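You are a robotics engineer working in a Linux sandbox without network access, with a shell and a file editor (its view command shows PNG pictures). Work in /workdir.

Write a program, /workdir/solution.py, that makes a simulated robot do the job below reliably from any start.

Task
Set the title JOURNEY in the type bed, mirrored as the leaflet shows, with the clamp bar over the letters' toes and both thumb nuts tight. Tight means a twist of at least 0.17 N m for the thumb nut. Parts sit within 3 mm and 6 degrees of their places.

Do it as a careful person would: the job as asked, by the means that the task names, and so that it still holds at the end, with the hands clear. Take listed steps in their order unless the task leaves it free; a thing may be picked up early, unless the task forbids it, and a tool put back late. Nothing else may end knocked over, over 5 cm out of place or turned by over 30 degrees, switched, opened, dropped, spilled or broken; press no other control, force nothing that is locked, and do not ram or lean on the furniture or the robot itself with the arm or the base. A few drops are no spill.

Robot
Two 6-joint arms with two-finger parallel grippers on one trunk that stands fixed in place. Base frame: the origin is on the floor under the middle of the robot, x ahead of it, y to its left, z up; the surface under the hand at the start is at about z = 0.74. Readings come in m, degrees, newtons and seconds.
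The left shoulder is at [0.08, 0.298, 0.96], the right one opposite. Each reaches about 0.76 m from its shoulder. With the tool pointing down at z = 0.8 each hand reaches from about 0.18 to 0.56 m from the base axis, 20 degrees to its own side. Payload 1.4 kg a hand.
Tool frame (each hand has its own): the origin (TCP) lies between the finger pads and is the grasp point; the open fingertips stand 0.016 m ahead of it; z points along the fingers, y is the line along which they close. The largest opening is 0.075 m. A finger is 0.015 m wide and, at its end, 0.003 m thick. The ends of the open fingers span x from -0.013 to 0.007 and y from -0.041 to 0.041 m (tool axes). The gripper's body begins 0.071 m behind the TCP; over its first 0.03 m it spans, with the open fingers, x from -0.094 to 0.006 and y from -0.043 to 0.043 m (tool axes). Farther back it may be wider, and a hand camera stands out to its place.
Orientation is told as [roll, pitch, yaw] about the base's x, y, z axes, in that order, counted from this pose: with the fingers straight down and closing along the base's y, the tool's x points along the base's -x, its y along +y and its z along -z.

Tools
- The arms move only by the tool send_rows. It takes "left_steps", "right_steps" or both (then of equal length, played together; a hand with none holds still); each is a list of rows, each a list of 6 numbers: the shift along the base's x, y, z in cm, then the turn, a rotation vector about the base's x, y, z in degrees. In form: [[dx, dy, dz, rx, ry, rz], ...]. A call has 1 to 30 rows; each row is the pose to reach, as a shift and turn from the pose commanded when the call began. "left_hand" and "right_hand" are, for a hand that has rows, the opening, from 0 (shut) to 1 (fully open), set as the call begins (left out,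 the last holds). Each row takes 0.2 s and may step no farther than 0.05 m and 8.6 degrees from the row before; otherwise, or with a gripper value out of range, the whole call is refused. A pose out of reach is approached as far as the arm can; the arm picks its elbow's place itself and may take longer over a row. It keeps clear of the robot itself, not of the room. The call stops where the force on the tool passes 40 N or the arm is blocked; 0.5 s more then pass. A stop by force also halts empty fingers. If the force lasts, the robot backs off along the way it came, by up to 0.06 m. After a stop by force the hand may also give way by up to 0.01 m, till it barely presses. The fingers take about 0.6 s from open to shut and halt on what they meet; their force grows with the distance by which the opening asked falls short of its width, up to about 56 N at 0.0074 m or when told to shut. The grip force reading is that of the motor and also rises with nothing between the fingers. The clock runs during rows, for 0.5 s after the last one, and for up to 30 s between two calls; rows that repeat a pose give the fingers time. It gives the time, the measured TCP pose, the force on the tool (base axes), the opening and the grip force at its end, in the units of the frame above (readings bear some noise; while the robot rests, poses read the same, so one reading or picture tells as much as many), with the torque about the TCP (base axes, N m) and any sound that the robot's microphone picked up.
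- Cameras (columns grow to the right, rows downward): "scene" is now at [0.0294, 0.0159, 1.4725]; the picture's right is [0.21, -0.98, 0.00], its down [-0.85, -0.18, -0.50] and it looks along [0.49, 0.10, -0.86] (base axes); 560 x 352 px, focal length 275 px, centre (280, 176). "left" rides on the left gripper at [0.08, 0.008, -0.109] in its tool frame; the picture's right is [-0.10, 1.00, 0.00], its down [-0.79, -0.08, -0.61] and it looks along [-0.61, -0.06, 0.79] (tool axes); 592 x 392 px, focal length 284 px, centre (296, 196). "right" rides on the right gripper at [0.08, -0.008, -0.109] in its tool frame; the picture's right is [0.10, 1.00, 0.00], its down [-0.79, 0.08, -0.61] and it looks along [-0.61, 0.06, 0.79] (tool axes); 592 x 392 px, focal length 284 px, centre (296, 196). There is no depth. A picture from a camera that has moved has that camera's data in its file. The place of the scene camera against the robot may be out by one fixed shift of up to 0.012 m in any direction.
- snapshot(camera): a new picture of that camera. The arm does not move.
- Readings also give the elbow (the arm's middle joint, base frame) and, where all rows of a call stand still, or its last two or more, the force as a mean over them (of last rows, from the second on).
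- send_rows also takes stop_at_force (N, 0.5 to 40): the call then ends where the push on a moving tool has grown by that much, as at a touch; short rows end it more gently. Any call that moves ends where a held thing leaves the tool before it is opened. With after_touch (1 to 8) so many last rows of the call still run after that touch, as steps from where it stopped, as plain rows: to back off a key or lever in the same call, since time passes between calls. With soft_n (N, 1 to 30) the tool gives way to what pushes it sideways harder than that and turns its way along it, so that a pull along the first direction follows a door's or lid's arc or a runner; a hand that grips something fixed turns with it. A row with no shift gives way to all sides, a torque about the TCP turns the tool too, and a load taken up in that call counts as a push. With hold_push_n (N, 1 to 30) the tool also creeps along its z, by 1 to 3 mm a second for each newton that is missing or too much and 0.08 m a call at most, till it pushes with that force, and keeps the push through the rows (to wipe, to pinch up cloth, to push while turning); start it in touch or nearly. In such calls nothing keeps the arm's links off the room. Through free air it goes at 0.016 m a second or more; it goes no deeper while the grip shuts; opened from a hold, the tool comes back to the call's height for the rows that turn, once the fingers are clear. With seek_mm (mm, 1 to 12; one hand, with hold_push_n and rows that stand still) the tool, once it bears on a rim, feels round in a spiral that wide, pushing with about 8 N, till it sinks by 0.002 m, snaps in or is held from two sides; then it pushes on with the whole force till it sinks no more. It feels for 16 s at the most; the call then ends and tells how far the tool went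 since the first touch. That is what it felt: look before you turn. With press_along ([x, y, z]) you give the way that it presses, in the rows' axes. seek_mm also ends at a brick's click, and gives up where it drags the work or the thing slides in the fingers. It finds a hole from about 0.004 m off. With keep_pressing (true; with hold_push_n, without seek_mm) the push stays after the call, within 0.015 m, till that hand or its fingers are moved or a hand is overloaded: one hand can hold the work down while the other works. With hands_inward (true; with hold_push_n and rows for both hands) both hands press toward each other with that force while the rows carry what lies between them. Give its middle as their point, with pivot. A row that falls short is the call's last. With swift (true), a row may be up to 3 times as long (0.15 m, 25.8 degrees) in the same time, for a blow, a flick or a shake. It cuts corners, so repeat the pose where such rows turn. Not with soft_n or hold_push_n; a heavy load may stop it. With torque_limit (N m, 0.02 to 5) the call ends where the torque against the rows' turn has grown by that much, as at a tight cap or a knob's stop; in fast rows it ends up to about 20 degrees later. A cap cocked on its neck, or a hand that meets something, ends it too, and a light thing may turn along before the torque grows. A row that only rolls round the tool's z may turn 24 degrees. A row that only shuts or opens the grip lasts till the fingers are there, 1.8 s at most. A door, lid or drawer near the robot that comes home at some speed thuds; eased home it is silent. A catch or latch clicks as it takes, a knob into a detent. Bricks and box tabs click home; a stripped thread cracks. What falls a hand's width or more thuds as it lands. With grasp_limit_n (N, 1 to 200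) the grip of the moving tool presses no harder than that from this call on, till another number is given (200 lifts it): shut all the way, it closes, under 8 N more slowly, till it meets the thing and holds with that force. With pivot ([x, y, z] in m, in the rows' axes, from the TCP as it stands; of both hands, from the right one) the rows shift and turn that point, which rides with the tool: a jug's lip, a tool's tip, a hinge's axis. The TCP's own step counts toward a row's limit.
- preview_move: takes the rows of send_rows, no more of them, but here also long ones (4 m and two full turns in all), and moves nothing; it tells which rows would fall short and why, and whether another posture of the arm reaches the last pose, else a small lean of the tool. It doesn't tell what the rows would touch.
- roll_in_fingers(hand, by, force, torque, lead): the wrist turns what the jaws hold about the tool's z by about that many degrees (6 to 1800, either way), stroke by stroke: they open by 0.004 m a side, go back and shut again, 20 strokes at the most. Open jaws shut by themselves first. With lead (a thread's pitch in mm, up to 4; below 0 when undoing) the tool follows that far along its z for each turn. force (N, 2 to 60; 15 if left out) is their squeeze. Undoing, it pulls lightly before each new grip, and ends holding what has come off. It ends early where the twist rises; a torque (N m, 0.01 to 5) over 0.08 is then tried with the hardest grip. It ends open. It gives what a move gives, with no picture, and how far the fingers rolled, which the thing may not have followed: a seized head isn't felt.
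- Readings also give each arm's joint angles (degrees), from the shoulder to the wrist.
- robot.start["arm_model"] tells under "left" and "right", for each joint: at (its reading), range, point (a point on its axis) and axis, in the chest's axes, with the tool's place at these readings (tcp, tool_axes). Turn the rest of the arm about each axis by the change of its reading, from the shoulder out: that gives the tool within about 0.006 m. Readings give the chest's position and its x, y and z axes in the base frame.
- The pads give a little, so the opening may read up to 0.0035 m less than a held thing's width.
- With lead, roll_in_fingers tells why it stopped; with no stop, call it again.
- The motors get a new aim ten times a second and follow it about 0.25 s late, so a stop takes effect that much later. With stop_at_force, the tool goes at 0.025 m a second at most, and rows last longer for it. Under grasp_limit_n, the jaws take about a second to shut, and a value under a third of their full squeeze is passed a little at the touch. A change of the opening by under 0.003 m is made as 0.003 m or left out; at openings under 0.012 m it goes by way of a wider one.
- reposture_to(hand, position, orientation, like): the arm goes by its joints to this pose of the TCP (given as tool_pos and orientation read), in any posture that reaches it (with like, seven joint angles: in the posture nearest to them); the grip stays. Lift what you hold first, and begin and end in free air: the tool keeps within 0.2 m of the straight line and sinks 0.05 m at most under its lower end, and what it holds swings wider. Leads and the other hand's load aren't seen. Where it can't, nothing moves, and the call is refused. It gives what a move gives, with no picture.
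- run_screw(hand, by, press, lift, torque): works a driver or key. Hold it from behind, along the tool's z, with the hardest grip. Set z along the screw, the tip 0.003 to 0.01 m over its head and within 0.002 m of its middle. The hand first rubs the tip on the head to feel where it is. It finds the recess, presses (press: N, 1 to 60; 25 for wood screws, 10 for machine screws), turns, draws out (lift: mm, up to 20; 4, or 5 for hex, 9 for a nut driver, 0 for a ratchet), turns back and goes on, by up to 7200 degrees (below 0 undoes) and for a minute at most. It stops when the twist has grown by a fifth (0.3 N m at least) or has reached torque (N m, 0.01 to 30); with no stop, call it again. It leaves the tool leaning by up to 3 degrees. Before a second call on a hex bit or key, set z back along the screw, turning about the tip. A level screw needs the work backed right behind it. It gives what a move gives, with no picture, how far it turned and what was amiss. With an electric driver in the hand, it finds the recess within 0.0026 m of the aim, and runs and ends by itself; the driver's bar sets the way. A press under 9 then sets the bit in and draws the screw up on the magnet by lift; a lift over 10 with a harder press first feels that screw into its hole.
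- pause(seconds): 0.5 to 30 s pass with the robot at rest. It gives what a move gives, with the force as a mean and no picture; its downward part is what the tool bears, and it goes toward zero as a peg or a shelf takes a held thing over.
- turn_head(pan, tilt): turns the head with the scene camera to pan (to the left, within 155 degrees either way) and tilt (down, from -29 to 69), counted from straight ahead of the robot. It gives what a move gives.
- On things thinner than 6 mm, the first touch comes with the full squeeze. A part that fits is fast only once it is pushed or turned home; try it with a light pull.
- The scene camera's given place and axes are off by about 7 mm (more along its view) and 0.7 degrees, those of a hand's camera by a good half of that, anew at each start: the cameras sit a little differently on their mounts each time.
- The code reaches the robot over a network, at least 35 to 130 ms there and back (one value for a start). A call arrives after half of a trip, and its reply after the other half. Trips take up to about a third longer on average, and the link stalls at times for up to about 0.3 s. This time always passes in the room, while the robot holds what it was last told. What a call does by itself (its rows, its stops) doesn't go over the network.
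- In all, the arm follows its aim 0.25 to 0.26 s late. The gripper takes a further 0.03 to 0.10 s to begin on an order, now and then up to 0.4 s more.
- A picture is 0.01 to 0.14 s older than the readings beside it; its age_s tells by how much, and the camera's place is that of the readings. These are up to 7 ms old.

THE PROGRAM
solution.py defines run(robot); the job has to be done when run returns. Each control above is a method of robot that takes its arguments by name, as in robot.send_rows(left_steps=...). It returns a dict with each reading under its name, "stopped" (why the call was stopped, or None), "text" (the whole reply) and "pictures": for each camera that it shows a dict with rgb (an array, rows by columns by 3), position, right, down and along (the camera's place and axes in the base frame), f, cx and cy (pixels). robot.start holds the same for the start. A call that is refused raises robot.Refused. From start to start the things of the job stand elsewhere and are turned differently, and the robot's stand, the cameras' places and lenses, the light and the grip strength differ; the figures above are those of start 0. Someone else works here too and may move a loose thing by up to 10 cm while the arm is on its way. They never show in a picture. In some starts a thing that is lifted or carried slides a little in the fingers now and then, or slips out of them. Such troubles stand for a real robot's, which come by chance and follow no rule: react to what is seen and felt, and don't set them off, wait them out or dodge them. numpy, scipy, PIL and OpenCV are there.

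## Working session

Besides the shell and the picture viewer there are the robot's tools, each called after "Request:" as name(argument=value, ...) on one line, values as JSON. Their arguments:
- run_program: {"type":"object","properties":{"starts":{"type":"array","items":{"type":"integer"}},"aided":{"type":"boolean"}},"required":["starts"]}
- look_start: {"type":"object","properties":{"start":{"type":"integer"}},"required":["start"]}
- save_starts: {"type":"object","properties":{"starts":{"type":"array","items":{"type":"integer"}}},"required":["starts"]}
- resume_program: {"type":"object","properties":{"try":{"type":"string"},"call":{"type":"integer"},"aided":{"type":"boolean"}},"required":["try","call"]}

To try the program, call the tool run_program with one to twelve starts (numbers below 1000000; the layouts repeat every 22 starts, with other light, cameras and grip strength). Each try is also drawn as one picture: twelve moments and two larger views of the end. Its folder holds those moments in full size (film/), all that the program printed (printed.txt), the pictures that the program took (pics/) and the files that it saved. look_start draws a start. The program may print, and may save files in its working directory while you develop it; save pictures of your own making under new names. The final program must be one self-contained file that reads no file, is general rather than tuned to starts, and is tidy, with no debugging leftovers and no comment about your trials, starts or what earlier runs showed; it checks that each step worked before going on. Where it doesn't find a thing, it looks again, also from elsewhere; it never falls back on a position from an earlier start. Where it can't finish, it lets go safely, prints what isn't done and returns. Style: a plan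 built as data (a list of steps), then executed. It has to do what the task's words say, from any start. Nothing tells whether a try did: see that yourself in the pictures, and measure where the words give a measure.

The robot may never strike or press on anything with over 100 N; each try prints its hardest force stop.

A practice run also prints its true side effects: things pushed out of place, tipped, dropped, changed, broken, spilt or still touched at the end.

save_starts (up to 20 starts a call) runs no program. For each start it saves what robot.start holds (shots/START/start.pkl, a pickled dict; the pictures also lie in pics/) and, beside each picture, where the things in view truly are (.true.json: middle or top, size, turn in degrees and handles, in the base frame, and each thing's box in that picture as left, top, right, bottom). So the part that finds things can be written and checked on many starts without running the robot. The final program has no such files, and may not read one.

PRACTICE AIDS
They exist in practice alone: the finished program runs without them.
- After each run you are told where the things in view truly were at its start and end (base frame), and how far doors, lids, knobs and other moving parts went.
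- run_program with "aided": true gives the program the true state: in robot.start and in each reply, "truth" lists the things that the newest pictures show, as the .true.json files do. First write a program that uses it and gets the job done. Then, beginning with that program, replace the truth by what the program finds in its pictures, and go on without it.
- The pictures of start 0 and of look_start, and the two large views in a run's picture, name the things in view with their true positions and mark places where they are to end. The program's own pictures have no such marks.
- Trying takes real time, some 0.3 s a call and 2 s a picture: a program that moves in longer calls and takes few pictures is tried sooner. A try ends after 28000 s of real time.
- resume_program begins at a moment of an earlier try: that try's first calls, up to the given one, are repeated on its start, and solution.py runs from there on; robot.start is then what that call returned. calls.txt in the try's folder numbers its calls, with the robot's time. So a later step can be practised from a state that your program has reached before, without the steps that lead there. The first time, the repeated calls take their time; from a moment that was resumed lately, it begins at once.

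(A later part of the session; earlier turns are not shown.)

```bash
cd /workdir && for s in 44 52; do sed -n '/STEP 2/,$p' runs/015_start$s/trace.txt | cut -c1-330; done; grep -c . runs/015_start44/calls.txt; tail -3 runs/015_start44/calls.txt | cut -c1-200
```

```text
   # STEP 2 draw the bed within reach
71 send_rows 15r[-7.76, -17.54, -2.65, 18.83, -15.17, -100.27] left_hand=0.247 [0.5039, 0.1468, 0.8245] [-0.4, -0.1, 0.1] 0.0181 
72 send_rows 13r[-4.33, -8.9, -0.56, 10.59, -5.64, -81.07] left_hand=0.247 [0.4605, 0.0578, 0.8204] [-1.0, 0.3, 0.6] 0.0181 
73 snapshot camera=left 
   # bed True 0.77 [424.2, 48.7, 739.4] -64.6 0.15 ([0.434, 0.05, 0.758], -65.0) 
74 send_rows 13r[0.14, -0.19, -2.06, 0.13, 0.05, 0.29] [0.4621, 0.0561, 0.7992] [-0.5, 0.1, -1.4] 0.0181 
75 send_rows 12r[-0.09, 0.01, -0.17, -0.03, -0.02, -0.03] [0.461, 0.0556, 0.7977] [0.0, 0.2, 0.2] 0.0181 
   # settle miss [-0.3, -0.2, 0.0, -0.2, -0.6, 0.2]
76 send_rows 6r[0.04, 0.06, -2.53, 0.33, 0.16, -0.03] [0.4611, 0.0551, 0.7742] [-0.6, 1.1, 0.3] 0.0181 
77 send_rows 2r[0.03, 0.11, -0.18, 0.24, 0.12, -0.03] [0.4603, 0.0573, 0.7702] [-2.1, 0.8, 1.1] 0.0181 
78 send_rows 2r[0.11, -0.11, 0.22, -0.08, -0.37, -0.13] [0.462, 0.0568, 0.7724] [3.1, -2.5, 0.1] 0.0181 
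   # reach miss [0.4, -0.3, -0.3, 0.7, 0.7, -0.1]
79 send_rows 3r[0.0, 0.0, 0.0, 0.0, 0.0, 0.0] grasp_limit_n=200 left_hand=0.0 [0.461, 0.0566, 0.7719] [0.0, 0.1, 0.5] 0.008 
80 send_rows 17r[-9.06, -3.14, -0.05, -0.43, 0.1, -0.01] [0.4324, 0.0434, 0.7853] [10.6, 4.9, 1.8] 0.008 
81 send_rows 13r[-6.2, -1.82, -1.39, -2.13, 12.32, -2.16] [0.3877, 0.0168, 0.7712] [12.8, 7.0, 4.5] 0.0082 
   # PRINT Trying to draw the bed within reach: the left arm was held up (it fell short).
82 pause seconds=0.5 [0.2198, -0.5297, 0.9498] [-0.6, -0.8, 0.0] 0.075 
83 send_rows 3r[0.0, 0.0, 0.0, 0.0, 0.0, 0.0] left_hand=0.256 [0.3823, 0.0147, 0.7703] [10.3, 5.5, 3.4] 0.0203 
84 send_rows 4r[-0.76, -0.07, 4.41, -0.15, 0.81, -0.56] [0.3042, 0.0031, 0.8001] [0.9, -1.2, -0.6] 0.0192 
   # PRINT (it fell short)

During handling of the above exception, another exception occurred:

Traceback (most recent call last):
  File "solution.py", line 1765, in run
    if not carry_out(step,b): print('NOT DONE',step.aim); break
           ~~~~~~~~~^^^^^^^^
  File "solution.py", line 1656, in carry_out
    recover(bench)
    ~~~~~~~^^^^^^^
  File "solution.py", line 1459, in recover
    arm.let_go()
    ~~~~~~~~~~^^
  File "solution.py", line 773, in let_go
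    self.follow([self.tool @ move(z=-STANDOFF)], 15)
    ~~~~~~~~~~~^^^^^^^^^^^^^^^^^^^^^^^^^^^^^^^^^^^^^
  File "solution.py", line 717, in follow
    self.send(aims[1:] + aims[-1:], **options)
    ~~~~~~~~~^^^^^^^^^^^^^^^^^^^^^^^^^^^^^^^^^
  File "solution.py", line 711, in send
    raise Trouble(f"the {self.side} arm was held up ({self.reply['stopped'] or 'it fell short'})")
<run_path>.Trouble: the left arm was held up (it fell short)

   # STEP 2 draw the bed within reach
67 send_rows 10r[-2.47, -14.17, -3.75, 20.32, -23.35, -34.93] left_hand=0.247 [0.49, 0.0214, 0.8162] [3.5, -3.2, 0.0] 0.0189 
68 snapshot camera=left 
   # bed True 0.72 [468.4, -3.4, 739.4] 22.25 0.11 ([0.475, -0.008, 0.758], 22.0) 
69 send_rows 13r[0.51, 0.19, -2.03, 0.14, 0.05, -0.4] [0.4965, 0.0255, 0.7968] [-0.2, -0.4, -0.5] 0.0189 
70 send_rows 12r[-0.01, -0.07, 0.13, -0.18, -0.06, -0.04] [0.4961, 0.0237, 0.7999] [-0.5, 1.3, -0.6] 0.0189 
71 send_rows 12r[0.03, 0.11, -0.18, 0.4, 0.07, -0.11] [0.4963, 0.0263, 0.7985] [-0.5, 0.4, 0.2] 0.0189 
   # settle miss [0.2, -0.0, -0.2, -0.1, 1.5, 0.4]
72 send_rows 6r[0.43, 0.01, -2.5, -0.2, 0.03, 0.16] [0.5009, 0.0251, 0.7754] [-0.8, 1.1, 0.5] 0.0189 
73 send_rows 2r[-0.03, 0.13, -0.19, -0.15, 0.16, 0.08] [0.5007, 0.0254, 0.7725] [-1.4, 1.5, 1.1] 0.0189 
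74 send_rows 2r[-0.01, 0.1, 0.1, 0.07, 0.13, 0.03] [0.5004, 0.0253, 0.7723] [-2.9, 1.3, 0.8] 0.0189 
   # reach miss [-0.2, -0.2, -0.0, -0.1, -1.1, -1.2]
75 send_rows 3r[0.0, 0.0, 0.0, 0.0, 0.0, 0.0] grasp_limit_n=200 left_hand=0.0 [0.4995, 0.0274, 0.7724] [0.5, 0.0, -0.3] 0.0078 
76 send_rows 26r[-12.32, -7.64, -0.03, -0.88, 0.36, -0.07] [0.4422, -0.0101, 0.7754] [10.1, 6.8, 0.6] 0.0078 
77 send_rows 14r[-6.59, -3.89, -0.33, -4.84, 11.19, -8.0] [0.4037, -0.0418, 0.7751] [1.3, -0.1, -0.5] 0.0078 stops so far: 1 | stopped in row 14 (left hand): the arm was blocked; the commanded pose is now the measured one
   # PRINT Trying to draw the bed within reach: the left arm was held up (stopped in row 14 (left hand): the arm was blocked; the commanded pose is now the measured one).
78 pause seconds=0.5 [0.2206, -0.5305, 0.9497] [-0.5, -0.6, 0.4] 0.075 stops so far: 1
79 send_rows 3r[0.0, 0.0, 0.0, 0.0, 0.0, 0.0] left_hand=0.251 [0.4004, -0.044, 0.7748] [-1.3, 0.6, -0.2] 0.0189 stops so far: 1
80 send_rows 5r[-1.41, -0.66, 4.33, -0.96, 1.28, -0.6] [0.3856, -0.0508, 0.8157] [1.3, -1.1, -0.6] 0.0189 stops so far: 1
81 pause seconds=0.5 [0.2206, -0.5305, 0.9497] [-0.6, -0.6, -0.1] 0.075 stops so far: 1
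82 send_rows 7r[6.15, 5.57, -0.15, -4.3, 13.06, -3.06] left_hand=0.247 [0.4477, 0.0031, 0.8183] [2.0, -0.9, 0.2] 0.0189 stops so far: 1
83 snapshot camera=left 
   # bed False 0.19 [468.4, -3.4, 739.4] 22.25 0.11 ([0.396, -0.068, 0.758], 25.0) 
84 send_rows 15r[-1.56, 1.0, 7.57, 5.21, -17.91, -80.96] [0.4313, 0.014, 0.8904] [1.6, -1.5, 0.9] 0.0189 stops so far: 1
85 snapshot camera=left 
   # bed False 0.44 [468.4, -3.4, 739.4] 22.25 0.11 ([0.396, -0.068, 0.758], 25.0) 
   # bed True 0.84 [388.2, -65.9, 741.6] 25.41 0.11 ([0.396, -0.068, 0.758], 25.0) 
   # PRINT Trying to draw the bed within reach: the type bed isn't where it was.
86 pause seconds=0.5 [0.2206, -0.5305, 0.9497] [0.2, -0.2, -0.3] 0.075 stops so far: 1
87 pause seconds=0.5 [0.2206, -0.5305, 0.9497] [-0.3, 0.0, -0.1] 0.075 stops so far: 1
88 send_rows 15r[-10.75, -9.3, -7.29, -6.38, 19.21, 83.91] left_hand=0.247 [0.3248, -0.0801, 0.8224] [-0.8, 0.1, 1.7] 0.0189 stops so far: 1
89 snapshot camera=left 
   # bed True 0.76 [386.2, -66.8, 741.5] 25.32 0.16 ([0.396, -0.068, 0.758], 25.0) 
90 send_rows 13r[-0.19, -0.09, -2.01, -0.06, 0.02, -0.1] [0.3216, -0.0807, 0.7997] [-0.6, 1.1, -1.1] 0.0189 stops so far: 1
91 send_rows 12r[0.45, 0.4, -0.01, 1.5, -1.54, 0.81] [0.326, -0.0769, 0.7976] [0.1, 0.1, -0.5] 0.0189 stops so far: 1
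92 send_rows 12r[0.01, 0.02, 0.2, -0.22, 0.1, 0.09] [0.3263, -0.0772, 0.8011] [-0.4, -0.1, 0.5] 0.0189 stops so far: 1
   # settle miss [-0.2, 0.0, 0.0, 0.2, -0.5, 1.5]
93 send_rows 6r[-0.01, 0.03, -2.66, 0.18, -0.05, 0.0] [0.3266, -0.0773, 0.7789] [-0.7, -0.5, 0.0] 0.0189 stops so far: 1
94 send_rows 2r[-0.04, 0.04, -0.44, 0.5, 0.21, 0.01] [0.3245, -0.0767, 0.7722] [-2.2, 2.0, 1.3] 0.0189 stops so far: 1
95 send_rows 2r[0.17, -0.02, 0.23, -0.37, -0.29, 0.18] [0.327, -0.0763, 0.7727] [-1.3, 0.4, 0.2] 0.0189 stops so far: 1
   # reach miss [0.3, 0.0, 0.3, 0.8, 0.6, -1.8]
96 send_rows 3r[0.0, 0.0, 0.0, 0.0, 0.0, 0.0] grasp_limit_n=200 left_hand=0.0 [0.3271, -0.0763, 0.7731] [-0.2, 0.9, 0.2] 0.0078 stops so far: 1
97 send_rows 10r[-4.63, -1.53, 0.01, -0.28, 0.21, -0.01] [0.3202, -0.081, 0.7753] [8.7, 1.8, 1.2] 0.008 stops so far: 1
98 send_rows 8r[-3.94, -1.06, -0.21, -1.03, 6.8, -0.14] [0.3098, -0.0885, 0.7754] [11.9, 5.2, 2.9] 0.0078 stops so far: 1
99 send_rows 6r[-2.9, -0.31, -0.22, -0.85, 6.15, -2.35] [0.3014, -0.0927, 0.7751] [14.6, 5.4, 5.7] 0.0078 stops so far: 1
   # PRINT Trying to draw the bed within reach: the left arm was held up (it fell short).
100 pause seconds=0.5 [0.2205, -0.5305, 0.9497] [-0.4, 0.2, 0.7] 0.075 stops so far: 1
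101 send_rows 3r[0.0, 0.0, 0.0, 0.0, 0.0, 0.0] left_hand=0.251 [0.3024, -0.0937, 0.7766] [2.8, -1.4, -0.2] 0.0189 stops so far: 2, the hardest at 40 N | stopped in row 1 (left hand): the force on the tool passed its limit at 40 N (the readings are from after the stop); the commanded pose is now the measured one
   # PRINT e above exception, another exception occurred:

Traceback (most recent call last):
  File "solution.py", line 1765, in run
    if not carry_out(step,b): print('NOT DONE',step.aim); break
           ~~~~~~~~~^^^^^^^^
  File "solution.py", line 1656, in carry_out
    recover(bench)
    ~~~~~~~^^^^^^^
  File "solution.py", line 1459, in recover
    arm.let_go()
    ~~~~~~~~~~^^
  File "solution.py", line 772, in let_go
    self.send([self.aim] * 3, gap=self.gap + OPENING, give=np.inf)
    ~~~~~~~~~^^^^^^^^^^^^^^^^^^^^^^^^^^^^^^^^^^^^^^^^^^^^^^^^^^^^^
  File "solution.py", line 711, in send
    raise Trouble(f"the {self.side} arm was held up ({self.reply['stopped'] or 'it fell short'})")
<run_path>.Trouble: the left arm was held up (stopped in row 1 (left hand): the force on the tool passed its limit at 40 N (the readings are from after the stop); the commanded pose is now the measured one)

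84
82 186.5 s pause
83 187.9 s send_rows
84 189.2 s send_rows
```

```bash
cd /workdir && ls -la . src dev && wc -l src/*.py && cat build.sh && cat src/a_geometry.py src/b_shapes.py
```

```text
.:
total 128
drwxr-xr-x  8 agent agent  4096 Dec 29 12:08 .
drwxr-xr-x 22 root  root   4096 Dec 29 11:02 ..
-rwxr-xr-x  1 agent agent   149 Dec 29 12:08 build.sh
drwxr-xr-x  2 agent agent  4096 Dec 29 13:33 dev
drwxr-xr-x  2 agent agent  4096 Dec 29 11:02 pics
drwxr-xr-x 44 agent agent  4096 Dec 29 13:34 runs
drwxr-xr-x 26 agent agent  4096 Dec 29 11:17 shots
-rw-r--r--  1 agent agent 88698 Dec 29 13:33 solution.py
drwxr-xr-x  2 agent agent  4096 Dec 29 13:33 src
drwxr-xr-x  3 agent agent  4096 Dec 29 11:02 start0
-rw-r--r--  1 agent agent   600 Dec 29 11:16 summ.py

dev:
total 148
drwxr-xr-x 2 agent agent  4096 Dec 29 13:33 .
drwxr-xr-x 8 agent agent  4096 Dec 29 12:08 ..
-rw-r--r-- 1 agent agent  2103 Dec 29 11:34 ba.py
-rw-r--r-- 1 agent agent  1173 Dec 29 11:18 base0.py
-rw-r--r-- 1 agent agent  1992 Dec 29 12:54 data.py
-rw-r--r-- 1 agent agent   132 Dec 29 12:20 dbg.py
-rw-r--r-- 1 agent agent  8731 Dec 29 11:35 eng.py
-rw-r--r-- 1 agent agent  1434 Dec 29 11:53 exp.py
-rw-r--r-- 1 agent agent  1635 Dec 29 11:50 hand.py
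-rw-r--r-- 1 agent agent  6266 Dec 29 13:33 hooks.py
-rw-r--r-- 1 agent agent  2845 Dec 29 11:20 kin.py
-rw-r--r-- 1 agent agent  1568 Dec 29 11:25 mont.py
-rw-r--r-- 1 agent agent 82417 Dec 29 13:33 sol.py
-rw-r--r-- 1 agent agent  1202 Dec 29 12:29 trace.py

src:
total 116
drwxr-xr-x 2 agent agent  4096 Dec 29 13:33 .
drwxr-xr-x 8 agent agent  4096 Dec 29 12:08 ..
-rw-r--r-- 1 agent agent  5397 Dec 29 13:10 a_geometry.py
-rw-r--r-- 1 agent agent 15029 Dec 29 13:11 b_shapes.py
-rw-r--r-- 1 agent agent  9226 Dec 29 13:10 c_vision.py
-rw-r--r-- 1 agent agent  8519 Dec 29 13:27 d_arm.py
-rw-r--r-- 1 agent agent  2200 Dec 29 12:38 e_calibration.py
-rw-r--r-- 1 agent agent  4016 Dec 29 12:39 f_overview.py
-rw-r--r-- 1 agent agent  9761 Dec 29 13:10 g_finding.py
-rw-r--r-- 1 agent agent 10353 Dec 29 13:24 h_bench.py
-rw-r--r-- 1 agent agent  4260 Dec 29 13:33 i_grips.py
-rw-r--r-- 1 agent agent  4289 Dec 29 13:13 j_handling.py
-rw-r--r-- 1 agent agent  9367 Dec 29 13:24 k_steps.py
  154 src/a_geometry.py
  314 src/b_shapes.py
  166 src/c_vision.py
  173 src/d_arm.py
   43 src/e_calibration.py
   66 src/f_overview.py
  169 src/g_finding.py
  200 src/h_bench.py
   77 src/i_grips.py
   97 src/j_handling.py
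  207 src/k_steps.py
 1666 total
#!/bin/bash
# build.sh [debug tail]
cd /workdir; cat src/*.py > dev/sol.py; cp dev/sol.py solution.py; for f in "$@"; do cat $f >> solution.py; done
"""Sets the title JOURNEY in the type bed, lays the clamp bar over the toes and tightens both thumb nuts.

Lengths are in mm, angles in degrees, poses are 4 x 4 matrices in the base frame. Things are found by fitting
edge models of them to the pictures; the job itself is the list PLAN at the end of the file.
"""
import copy
import functools
import itertools
import math
import typing

import cv2
import numpy as np
from scipy import ndimage, optimize, spatial
from scipy.spatial.transform import Rotation

TITLE = "JOURNEY"
TABLE = 740.0
TRAVEL_HEIGHT = TABLE + 58      # nothing on the hand or in it travels lower than this
SIDES = {"left": 1, "right": -1}


class Trouble(Exception):
    """An attempt at a step went wrong; the step may be tried again."""


# ---------------------------------------------------------------- poses

def move(x=0.0, y=0.0, z=0.0):
    return np.array([[1.0, 0, 0, x], [0, 1, 0, y], [0, 0, 1, z], [0, 0, 0, 1]])


def rx(angle):
    c, s = math.cos(math.radians(angle)), math.sin(math.radians(angle))
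    return np.array([[1, 0, 0, 0], [0, c, -s, 0], [0, s, c, 0], [0, 0, 0, 1]])


def ry(angle):
    c, s = math.cos(math.radians(angle)), math.sin(math.radians(angle))
    return np.array([[c, 0, s, 0], [0, 1, 0, 0], [-s, 0, c, 0], [0, 0, 0, 1]])


def rz(angle):
    c, s = math.cos(math.radians(angle)), math.sin(math.radians(angle))
    return np.array([[c, -s, 0, 0], [s, c, 0, 0], [0, 0, 1, 0], [0, 0, 0, 1]])


def pose(rotation, place=(0, 0, 0)):
    result = move(*place)
    result[:3, :3] = rotation[:3, :3]
    return result


def inv(frame):
    return pose(frame[:3, :3].T, -frame[:3, 3] @ frame[:3, :3])


def at(frame, points):
    return np.asarray(points, float) @ frame[:3, :3].T + frame[:3, 3]


def at_each(frames, points):
    return points @ frames[..., :3, :3].swapaxes(-1, -2) + frames[..., None, :3, 3]


def nudge(frame, change):
    """Turns a pose about its own origin by change[:3] and shifts it by change[3:], both in base axes."""
    return pose(cv2.Rodrigues(np.radians(change[:3]))[0] @ frame[:3, :3], frame[:3, 3] + change[3:])


def apart(a, b):
    """The change that nudges b into a."""
    return np.r_[Rotation.from_matrix(a[:3, :3] @ b[:3, :3].T).as_rotvec(degrees=True), a[:3, 3] - b[:3, 3]]


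def between(a, b, step):
    """Poses along the straight way from a to b, each no more than a row's turn and this step from the last."""
    change = apart(b, a)
    count = max(1, math.ceil(max(length(change[:3]) / 8, length(change[3:]) / step)))
    return [nudge(a, change * (i + 1) / count) for i in range(count)]


def length(vectors):
    return np.linalg.norm(vectors, axis=-1)


def unit(vectors):
    vectors = np.asarray(vectors, float)
    return vectors / np.maximum(length(vectors), 1e-12)[..., None]


def angle_between(a, b):
    return np.degrees(np.arccos(np.clip(unit(a) @ unit(b), -1, 1)))


def tilt(frame):
    return math.degrees(math.acos(max(-1.0, min(1.0, frame[2, 2]))))


def heading(frame):
    return math.degrees(math.atan2(frame[1, 0], frame[0, 0]))


def level(frame, height):
    """The same pose, lying flat at this height."""
    return move(*frame[:2, 3], height) @ rz(heading(frame))


def lean(toward, angle):
    return rz(toward) @ ry(angle) @ rz(-toward)


def belief(degrees, millimetres):
    """The information matrix of a pose that is known this well."""
    return np.diag(np.r_[np.broadcast_to(degrees, 3), np.broadcast_to(millimetres, 3)] ** -2.0)


def disc(radius, step, heights=(0,)):
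    ticks = np.arange(-(radius // step), radius // step + 1) * step
    return np.array([p for p in itertools.product(ticks, ticks, heights) if math.hypot(*p[:2]) <= radius * 1.05])


# ---------------------------------------------------------------- the arms' joints

DOWN = np.diag([-1.0, 1, -1, 1])
JOINT_LOW = np.array([-145.0, -85, 28, -86, 5, -116])       # a little inside the joints' ranges
JOINT_HIGH = np.array([170.0, 115, 152, 86, 175, 116])


def forward(side, q):
    s = SIDES[side]
    return (move(60, 300 * s, 960) @ rz(-s * q[0]) @ move(20) @ ry(q[1]) @ move(z=264) @ ry(q[2] - 90)
            @ move(245, 0, 60) @ ry(q[3] - 90) @ move(z=-74) @ rx(s * (q[4] - 90)) @ rz(s * q[5])
            @ move(-44, 0, -166.3) @ DOWN)


def inverse(side, tools):
    """Joint angles for one tool pose or many; beyond the reach the elbow comes out straighter than it can be."""
    s = SIDES[side]
    x, y, z = np.moveaxis(tools[..., :3, :] @ (-44, 0, -166.3, 1) - (60, 300 * s, 960), -1, 0)
    azimuth = np.arctan2(y, x)
    hand = np.moveaxis(tools @ DOWN, (-2, -1), (0, 1))
    ahead = np.cos(azimuth) * hand[0] + np.sin(azimuth) * hand[1]
    across = np.cos(azimuth) * hand[1] - np.sin(azimuth) * hand[0]
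    pitch = np.arctan2(ahead[2], hand[2, 2])
    out, up = np.hypot(x, y) - 20 + 74 * np.sin(pitch), z + 74 * np.cos(pitch)
    upper, fore = 264.0, math.hypot(245, 60)
    bend = np.arccos(np.clip((out ** 2 + up ** 2 - upper ** 2 - fore ** 2) / (2 * upper * fore), -1, 1))
    shoulder = np.arctan2(out, up) - np.arctan2(fore * np.sin(bend), upper + fore * np.cos(bend))
    elbow = bend + math.atan2(60, 245)
    return np.degrees(np.stack([-s * azimuth, shoulder, elbow, pitch + np.pi - shoulder - elbow,
                                np.pi / 2 - s * np.arcsin(np.clip(across[2], -1, 1)),
                                s * np.arctan2(across[0], across[1])], -1))

# ---------------------------------------------------------------- models of the things

class Shape:
    """Edge points for the cameras, and boxes and upright cylinders that hide edges and keep the hand off."""

    def __init__(self, step):
        self.step = step
        self.points, self.tangents, self.outward, self.corners = (np.zeros((0, 3)) for _ in range(4))
        self.boxes, self.cylinders = [], []
        self.glyph = None

    def middle(self):
        return (self.corners.min(0) + self.corners.max(0)) / 2

    def radius(self):
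        return length(self.corners - self.middle).max()

    def edge(self, points, tangents, outward):
        self.points = np.r_[self.points, points]
        self.tangents = np.r_[self.tangents, np.broadcast_to(unit(tangents), points.shape)]
        self.outward = np.r_[self.outward, np.broadcast_to(unit(outward), points.shape)]

    def line(self, a, b, outward):
        span = np.subtract(b, a)
        count = max(2, round(length(span) / self.step))
        self.edge(a + np.outer((np.arange(count) + 0.5) / count, span), span, outward)

    def ring(self, middle, radius, up, out=1):
        turns = np.linspace(0, 2 * np.pi, max(12, round(2 * np.pi * radius / min(self.step, 2.5))), endpoint=False)
        rays = np.c_[np.cos(turns), np.sin(turns), 0 * turns]
        self.edge(middle + radius * rays, np.cross((0, 0, 1), rays), rays * out + (0, 0, up))

    def prism(self, outline, axis, low, high, foot=-1):
        """The edges of an anticlockwise outline drawn out along an axis; foot=1 if it stands on another part."""
        def place(point, along):
            return np.roll([along, *point], axis)
        outline = np.array(outline, float)
        spans = np.roll(outline, -1, 0) - outline
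        normals = unit(np.c_[spans[:, 1], -spans[:, 0]])
        for point, span, normal, before in zip(outline, spans, normals, np.roll(normals, 1, 0)):
            self.line(place(point, high), place(point + span, high), place(normal, 1))
            self.line(place(point, low), place(point + span, low), place(normal, foot))
            self.line(place(point, low), place(point, high), place(normal + before, 0))

    def box(self, low, high):
        self.boxes.append(np.sort([low, high], 0).astype(float))
        self.corners = np.r_[self.corners, list(itertools.product(*zip(low, high)))]

    def slab(self, x, y, z, foot=-1):
        self.prism([(x[0], y[0]), (x[1], y[0]), (x[1], y[1]), (x[0], y[1])], 2, *z, foot)
        self.box(*zip(x, y, z))

    def cylinder(self, x, y, radius, low, high):
        self.cylinders.append((x, y, radius, low, high))
        turns = np.linspace(0, 2 * np.pi, 16, endpoint=False)
        self.corners = np.r_[self.corners, [(x + radius * np.cos(t), y + radius * np.sin(t), z)
                                            for t in turns for z in (low, high)]]

    def distance(self, points):
        """How far points lie outside the solid; below zero inside it."""
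        gaps = [np.abs(points - box.mean(0)) - (box[1] - box[0]) / 2 for box in self.boxes]
        gaps += [np.stack([length(points[..., :2] - (x, y)) - radius,
                           np.abs(points[..., 2] - (low + high) / 2) - (high - low) / 2], -1)
                 for x, y, radius, low, high in self.cylinders]
        return np.min([length(np.maximum(gap, 0)) + np.minimum(gap.max(-1), 0) for gap in gaps], 0)

    def hides(self, points, eye):
        sight = eye - points
        sight[np.abs(sight) < 1e-9] = 1e-9
        hidden = np.zeros(len(points), bool)
        for box in self.boxes:
            ends = (box[:, None] - points) / sight
            hidden |= np.maximum(ends.min(0).max(1), 0) < ends.max(0).min(1)
        for x, y, radius, low, high in self.cylinders:
            off = points[:, :2] - (x, y)
            a, b = (sight[:, :2] ** 2).sum(1), (off * sight[:, :2]).sum(1)
            root = np.sqrt(np.maximum(b * b - a * ((off ** 2).sum(1) - radius ** 2), 0))
            ends = (np.array([[low], [high]]) - points[:, 2]) / sight[:, 2]
            enters = np.maximum(np.maximum((-b - root) / a, ends.min(0)), 0)
            hidden |= enters < np.minimum((root - b) / a, ends.max(0))
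        return hidden

    def shows_glyph(self, eye):
        return self.glyph is not None and unit(eye - (0, 0, FACE))[2] > 0.3

    def seen_from(self, eye):
        """The edge points that show from there, the cylinders' outlines among them, and their tangents."""
        parts = [(self.points, self.tangents, self.outward)]
        for x, y, radius, low, high in self.cylinders:
            heights = np.linspace(low, high, 2 + round((high - low) / 2))[1:-1]
            spread = math.acos(min(1.0, radius / max(length(eye[:2] - (x, y)), 1e-6)))
            for turn in math.atan2(eye[1] - y, eye[0] - x) + np.array([-spread, spread]):
                out = np.tile((math.cos(turn), math.sin(turn), 0), (len(heights), 1))
                parts.append((radius * out + (x, y, 0) + np.outer(heights, (0, 0, 1)), out * 0 + (0, 0, 1), out))
        points, tangents, outward = map(np.vstack, zip(*parts))
        shown = ~self.hides(points + 0.05 * outward, eye)
        if self.shows_glyph(eye):
            return np.r_[points[shown], self.glyph.points], np.r_[tangents[shown], self.glyph.tangents]
        return points[shown], tangents[shown]


def arc(x, y, a, b, start, end, count=9):
    turns = np.radians(np.linspace(start, end, count))
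    return list(zip(x + a * np.cos(turns), y + b * np.sin(turns)))


# A letter's frame: origin under the middle of its body, y from toe to head, the mirrored glyph on top.
BODY, FACE, HALF_DEPTH, TOE, TOE_HEIGHT, STROKE = 20.5, 23.0, 13.0, 6.0, 4.6, 1.72
WIDTHS = dict(J=16, O=22, U=20, R=20, N=22, E=18, Y=24, A=24, S=18)
STROKES = dict(
    J=[[(1, 1)] + arc(0, -0.37, 1, 0.63, 0, -169)],
    O=[arc(0, 0, 1, 1, 0, 360, 21)],
    U=[[(-1, 1)] + arc(0, -0.35, 1, 0.65, 180, 360) + [(1, 1)]],
    R=[[(-1, -1), (-1, 1)] + arc(0.02, 0.455, 0.84, 0.545, 90, -90) + [(-1, -0.09)], [(-0.08, -0.09), (1, -1)]],
    N=[[(-1, -1), (-1, 1), (1, -1), (1, 1)]],
    E=[[(1, 1), (-1, 1), (-1, -1), (1, -1)], [(-1, 0), (0.5, 0)]],
    Y=[[(-1, 1), (0, -0.1), (1, 1)], [(0, -0.1), (0, -1)]],
    A=[[(-1, -1), (0, 1), (1, -1)], [(-0.7, -0.4), (0.7, -0.4)]],
    S=[arc(0, 0.5, 1, 0.5, 23, 270) + arc(0, -0.5, 1, 0.5, 90, -159)[1:]])


class Glyph:
    """The outline of a letter's mirrored strokes, and a grid over its face that tells where the ink is."""

    def __init__(self, name):
        half = WIDTHS[name] / 2
        lines = [np.array(stroke) * (3.27 - half, 9.63) for stroke in STROKES[name]]
        self.segments = [pair for line in lines for pair in zip(line, line[1:])]
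        rim = []
        for a, b in self.segments:
            along, count = unit(b - a), max(1, round(length(b - a) / 1.8))
            across = np.array([-along[1], along[0]])
            rim += [(a + (b - a) * (i + 0.5) / count + k * STROKE * across, along)
                    for i in range(count) for k in (-1, 1)]
            rim += [(a - STROKE * along, across), (b + STROKE * along, across)]
        points, tangents = map(np.array, zip(*rim))
        outer = self.off_stroke(points) > -0.15
        self.points, self.tangents = np.insert(points[outer], 2, FACE, 1), np.insert(tangents[outer], 2, 0, 1)
        self.grid = np.array(list(itertools.product(np.arange(1 - half, half), np.arange(-12, 13), [FACE])))
        self.ink = self.inked(self.grid[:, :2])

    def off_stroke(self, points):
        return np.min([length(points - a - np.clip((points - a) @ (b - a) / length(b - a) ** 2, 0, 1)[:, None]
                              * (b - a)) for a, b in self.segments], 0) - STROKE

    def inked(self, points):
        return np.clip(0.5 - self.off_stroke(points), 0, 1)


def letter_shape(width, name=None):
    shape, tip = Shape(2), -HALF_DEPTH - TOE
    shape.prism([(tip, 0), (HALF_DEPTH, 0), (HALF_DEPTH, BODY), (-HALF_DEPTH, BODY), (-HALF_DEPTH, TOE_HEIGHT),
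                 (tip, TOE_HEIGHT)], 0, -width / 2, width / 2)
    shape.box((-width / 2, -HALF_DEPTH, 0), (width / 2, HALF_DEPTH, BODY))
    shape.box((-width / 2, tip, 0), (width / 2, -HALF_DEPTH, TOE_HEIGHT))
    shape.corners = np.r_[shape.corners, [(x * (width / 2 - 2), y * 11, FACE) for x in (-1, 1) for y in (-1, 1)]]
    shape.glyph = Glyph(name) if name else None
    return shape


# The bed's frame: origin on the table under its middle, x toward the first letter, y toward the rear fence.
FLOOR, LEDGE_TOP, FENCE_TOP, STUD_TOP = 10.0, 14.7, 20.0, 35.0
POCKET_END, REAR, REAR_BACK, STUD_X, STUD_Y = 73.0, 28.4, 35.9, 101.2, -14.3
BAR_THICKNESS, KNOB_RADIUS, KNOB_TOP = 8.0, 7.8, 29.5
NUT_RADIUS, HUB_RADIUS, HUB_HEIGHT, NUT_HEIGHT = 12.5, 6.6, 6.0, 18.0
BOARD_THICKNESS = 8.0


def bed_shape():
    shape, inner, outer = Shape(4), POCKET_END, 79.7
    shape.slab((-117, 117), (-42, 42), (0, FLOOR))
    shape.slab((-115.3, 115.3), (-28.8, -5.6), (FLOOR, LEDGE_TOP), 1)
    shape.prism([(-outer, 3.1), (-inner, 3.1), (-inner, REAR), (inner, REAR), (inner, 3.1), (outer, 3.1),
                 (outer, REAR_BACK), (-outer, REAR_BACK)], 2, FLOOR, FENCE_TOP, 1)
    shape.box((-outer, REAR, FLOOR), (outer, REAR_BACK, FENCE_TOP))
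    for k in (-1, 1):
        shape.box((k * inner, 3.1, FLOOR), (k * outer, REAR, FENCE_TOP))
        shape.cylinder(k * STUD_X, STUD_Y, 3, LEDGE_TOP, STUD_TOP - 1)
        shape.ring((k * STUD_X, STUD_Y, LEDGE_TOP), 3, 1)
    return shape


def bar_shape():
    shape = Shape(4)
    shape.slab((-113, 113), (-13.7, 13.7), (0, BAR_THICKNESS - 0.3))
    shape.cylinder(0, 0, KNOB_RADIUS, BAR_THICKNESS - 0.3, KNOB_TOP - 0.6)
    for height in (BAR_THICKNESS - 0.3, KNOB_TOP - 0.6):
        shape.ring((0, 0, height), KNOB_RADIUS, 1)
    for k in (-1, 1):
        shape.ring((k * STUD_X, 0, BAR_THICKNESS - 0.3), 3.5, 1, -1)
    return shape


def nut_shape():
    shape = Shape(2)
    for radius, low, high in ((NUT_RADIUS, HUB_HEIGHT, NUT_HEIGHT), (HUB_RADIUS, 0, HUB_HEIGHT)):
        shape.cylinder(0, 0, radius, low, high)
        shape.ring((0, 0, low), radius, -1)
        shape.ring((0, 0, high), radius, 1)
    shape.ring((0, 0, NUT_HEIGHT), 3.05, 1, -1)
    shape.ring((0, 0, 0), 3.05, -1, -1)
    return shape


def board_shape(long, wide):
    shape = Shape(6)
    shape.slab((-long / 2, long / 2), (-wide / 2, wide / 2), (0, BOARD_THICKNESS))
    return shape


BOARDS = {"letter board": (190, 200), "clamp board": (245, 130)}
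UNREAD = {f"letter {width} wide": width for width in sorted(set(WIDTHS.values()))}
SHAPES = {"bed": bed_shape(), "bar": bar_shape(), "nut": nut_shape(),
          **{name: board_shape(*size) for name, size in BOARDS.items()},
          **{name: letter_shape(width, name) for name, width in WIDTHS.items()},
          **{name: letter_shape(width) for name, width in UNREAD.items()}}
LETTERS = {**WIDTHS, **UNREAD}

# The ways in which things can lie on a flat top, upright first.
RESTS = {"nut": [rx(0), ry(90), ry(48), ry(180)], "bar": [rx(0), rx(103), rx(-103)],
         **dict.fromkeys(LETTERS, [rx(0), ry(90), ry(-90), rx(-90), rx(110), rx(180)])}


class Thing:
    def __init__(self, name, frame, score=0.0, evidence=0.0):
        self.name, self.pose, self.score, self.evidence = name, frame, score, evidence

    @property
    def shape(self):
        return SHAPES[self.name]

    @property
    def middle(self):
        return at(self.pose, self.shape.middle)

    def distance(self, points):
        return self.shape.distance(at(inv(self.pose), points))

    def alike_poses(self):
        """All the poses in which the thing would look the same."""
        return [self.pose @ rz(spin) for spin in range(0, 360, {"nut": 10, "bar": 180}.get(self.name, 360))]

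    def hides(self, points, eye):
        return self.shape.hides(at(inv(self.pose), points + 2 * unit(eye - points)), at(inv(self.pose), eye))


def floor_at(points, flat_things):
    """The height of the table, or of the board or bed on it, under these points."""
    heights = np.full(np.shape(points)[:-1], TABLE)
    for thing in flat_things:
        local = at(inv(thing.pose), points)[..., :2]
        for low, high in thing.shape.boxes:
            over = ((local > low[:2]) & (local < high[:2])).all(-1)
            heights = np.where(over, np.maximum(heights, TABLE + high[2]), heights)
    return heights


def resting(shape, rotation, place, height):
    """The pose of a shape so turned, with its middle over a place and its lowest point at a height."""
    middle = at(pose(rotation), shape.middle)
    return pose(rotation, (*(place[:2] - middle[:2]), height - at(pose(rotation), shape.corners)[:, 2].min()))


# ---------------------------------------------------------------- the hand, in its tool frame

TIP, FULL_GAP = 16.0, 75.0
MOUNTS = {"left": move(80.3, 7.6, -109) @ rz(95.61) @ rx(-37.755),
          "right": move(80, -7.9, -109.6) @ rz(84.42) @ rx(-37.755)}


def finger_section(z):
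    """A finger's back and front edge along x, and its thickness, at this place along the tool."""
    return (-7 - 0.82 * (TIP - z), np.interp(z, (-12, TIP), (7.3, 6)),
            np.interp(z, (-57, -40, -12, TIP), (25, 18.1, 6.8, 2.75)))


def finger_corners(gap, sign, heights):
    return [(x, sign * (gap / 2 + y), z) for z in heights for back, front, thick in [finger_section(z)]
            for x, y in ((back, 0), (front, 0), (front, thick), (back, min(thick, 5)))]


def fingers_shape():
    """The edges of the fully open fingers that their own camera sees."""
    shape = Shape(2.5)
    for k in (-1, 1):
        inner = k * FULL_GAP / 2
        fronts = [(front, inner + k * thick, z) for z in (TIP, -12, -40) for _, front, thick in [finger_section(z)]]
        pad = [(6, inner, TIP), (-7, inner, TIP), (finger_section(-20)[0], inner + k, -20)]
        for a, b in itertools.chain(zip(fronts, fronts[1:]), zip(pad, pad[1:]), [(fronts[0], pad[0])]):
            shape.line(a, b, (0, 0, 1))
    return shape


def shut_hand():
    """Points all over the shut fingers, the gripper's body, the wrist and the camera, and the side they open to."""
    points = []
    for z in (16, 13, 10, 7, 4, 0, -6, -14, -24, -36, -50):
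        back, front, thick = finger_section(z)
        points += [(x, k * y, z, k) for k in (-1, 1) for y in (0, thick)
                   for x in np.linspace(back, front, 4 if z == TIP or z < 4 else 2)]
    points += [(x, y, -52, np.sign(y) * (abs(y) > 20)) for x in (-96, -72, -48, -20, 7) for y in (-27, -18, 0, 18, 27)]
    points += [(x, y, z, 0) for x, z in ((-96, -100), (-85, -170), (-5, -170)) for y in (-45, 0, 45)]
    points += [(x, y, z, 0) for x, z in ((97, -96), (111, -114), (80, -140)) for y in (-29, -10, 10, 29)]
    return np.array(points, float)[:, :3], np.outer(np.array(points)[:, 3], (0, 0.5, 0))


HAND, HAND_OPENING = shut_hand()


def hand_points(tools, gaps=FULL_GAP):
    return at_each(tools, HAND + np.asarray(gaps)[..., None, None] * HAND_OPENING)
```

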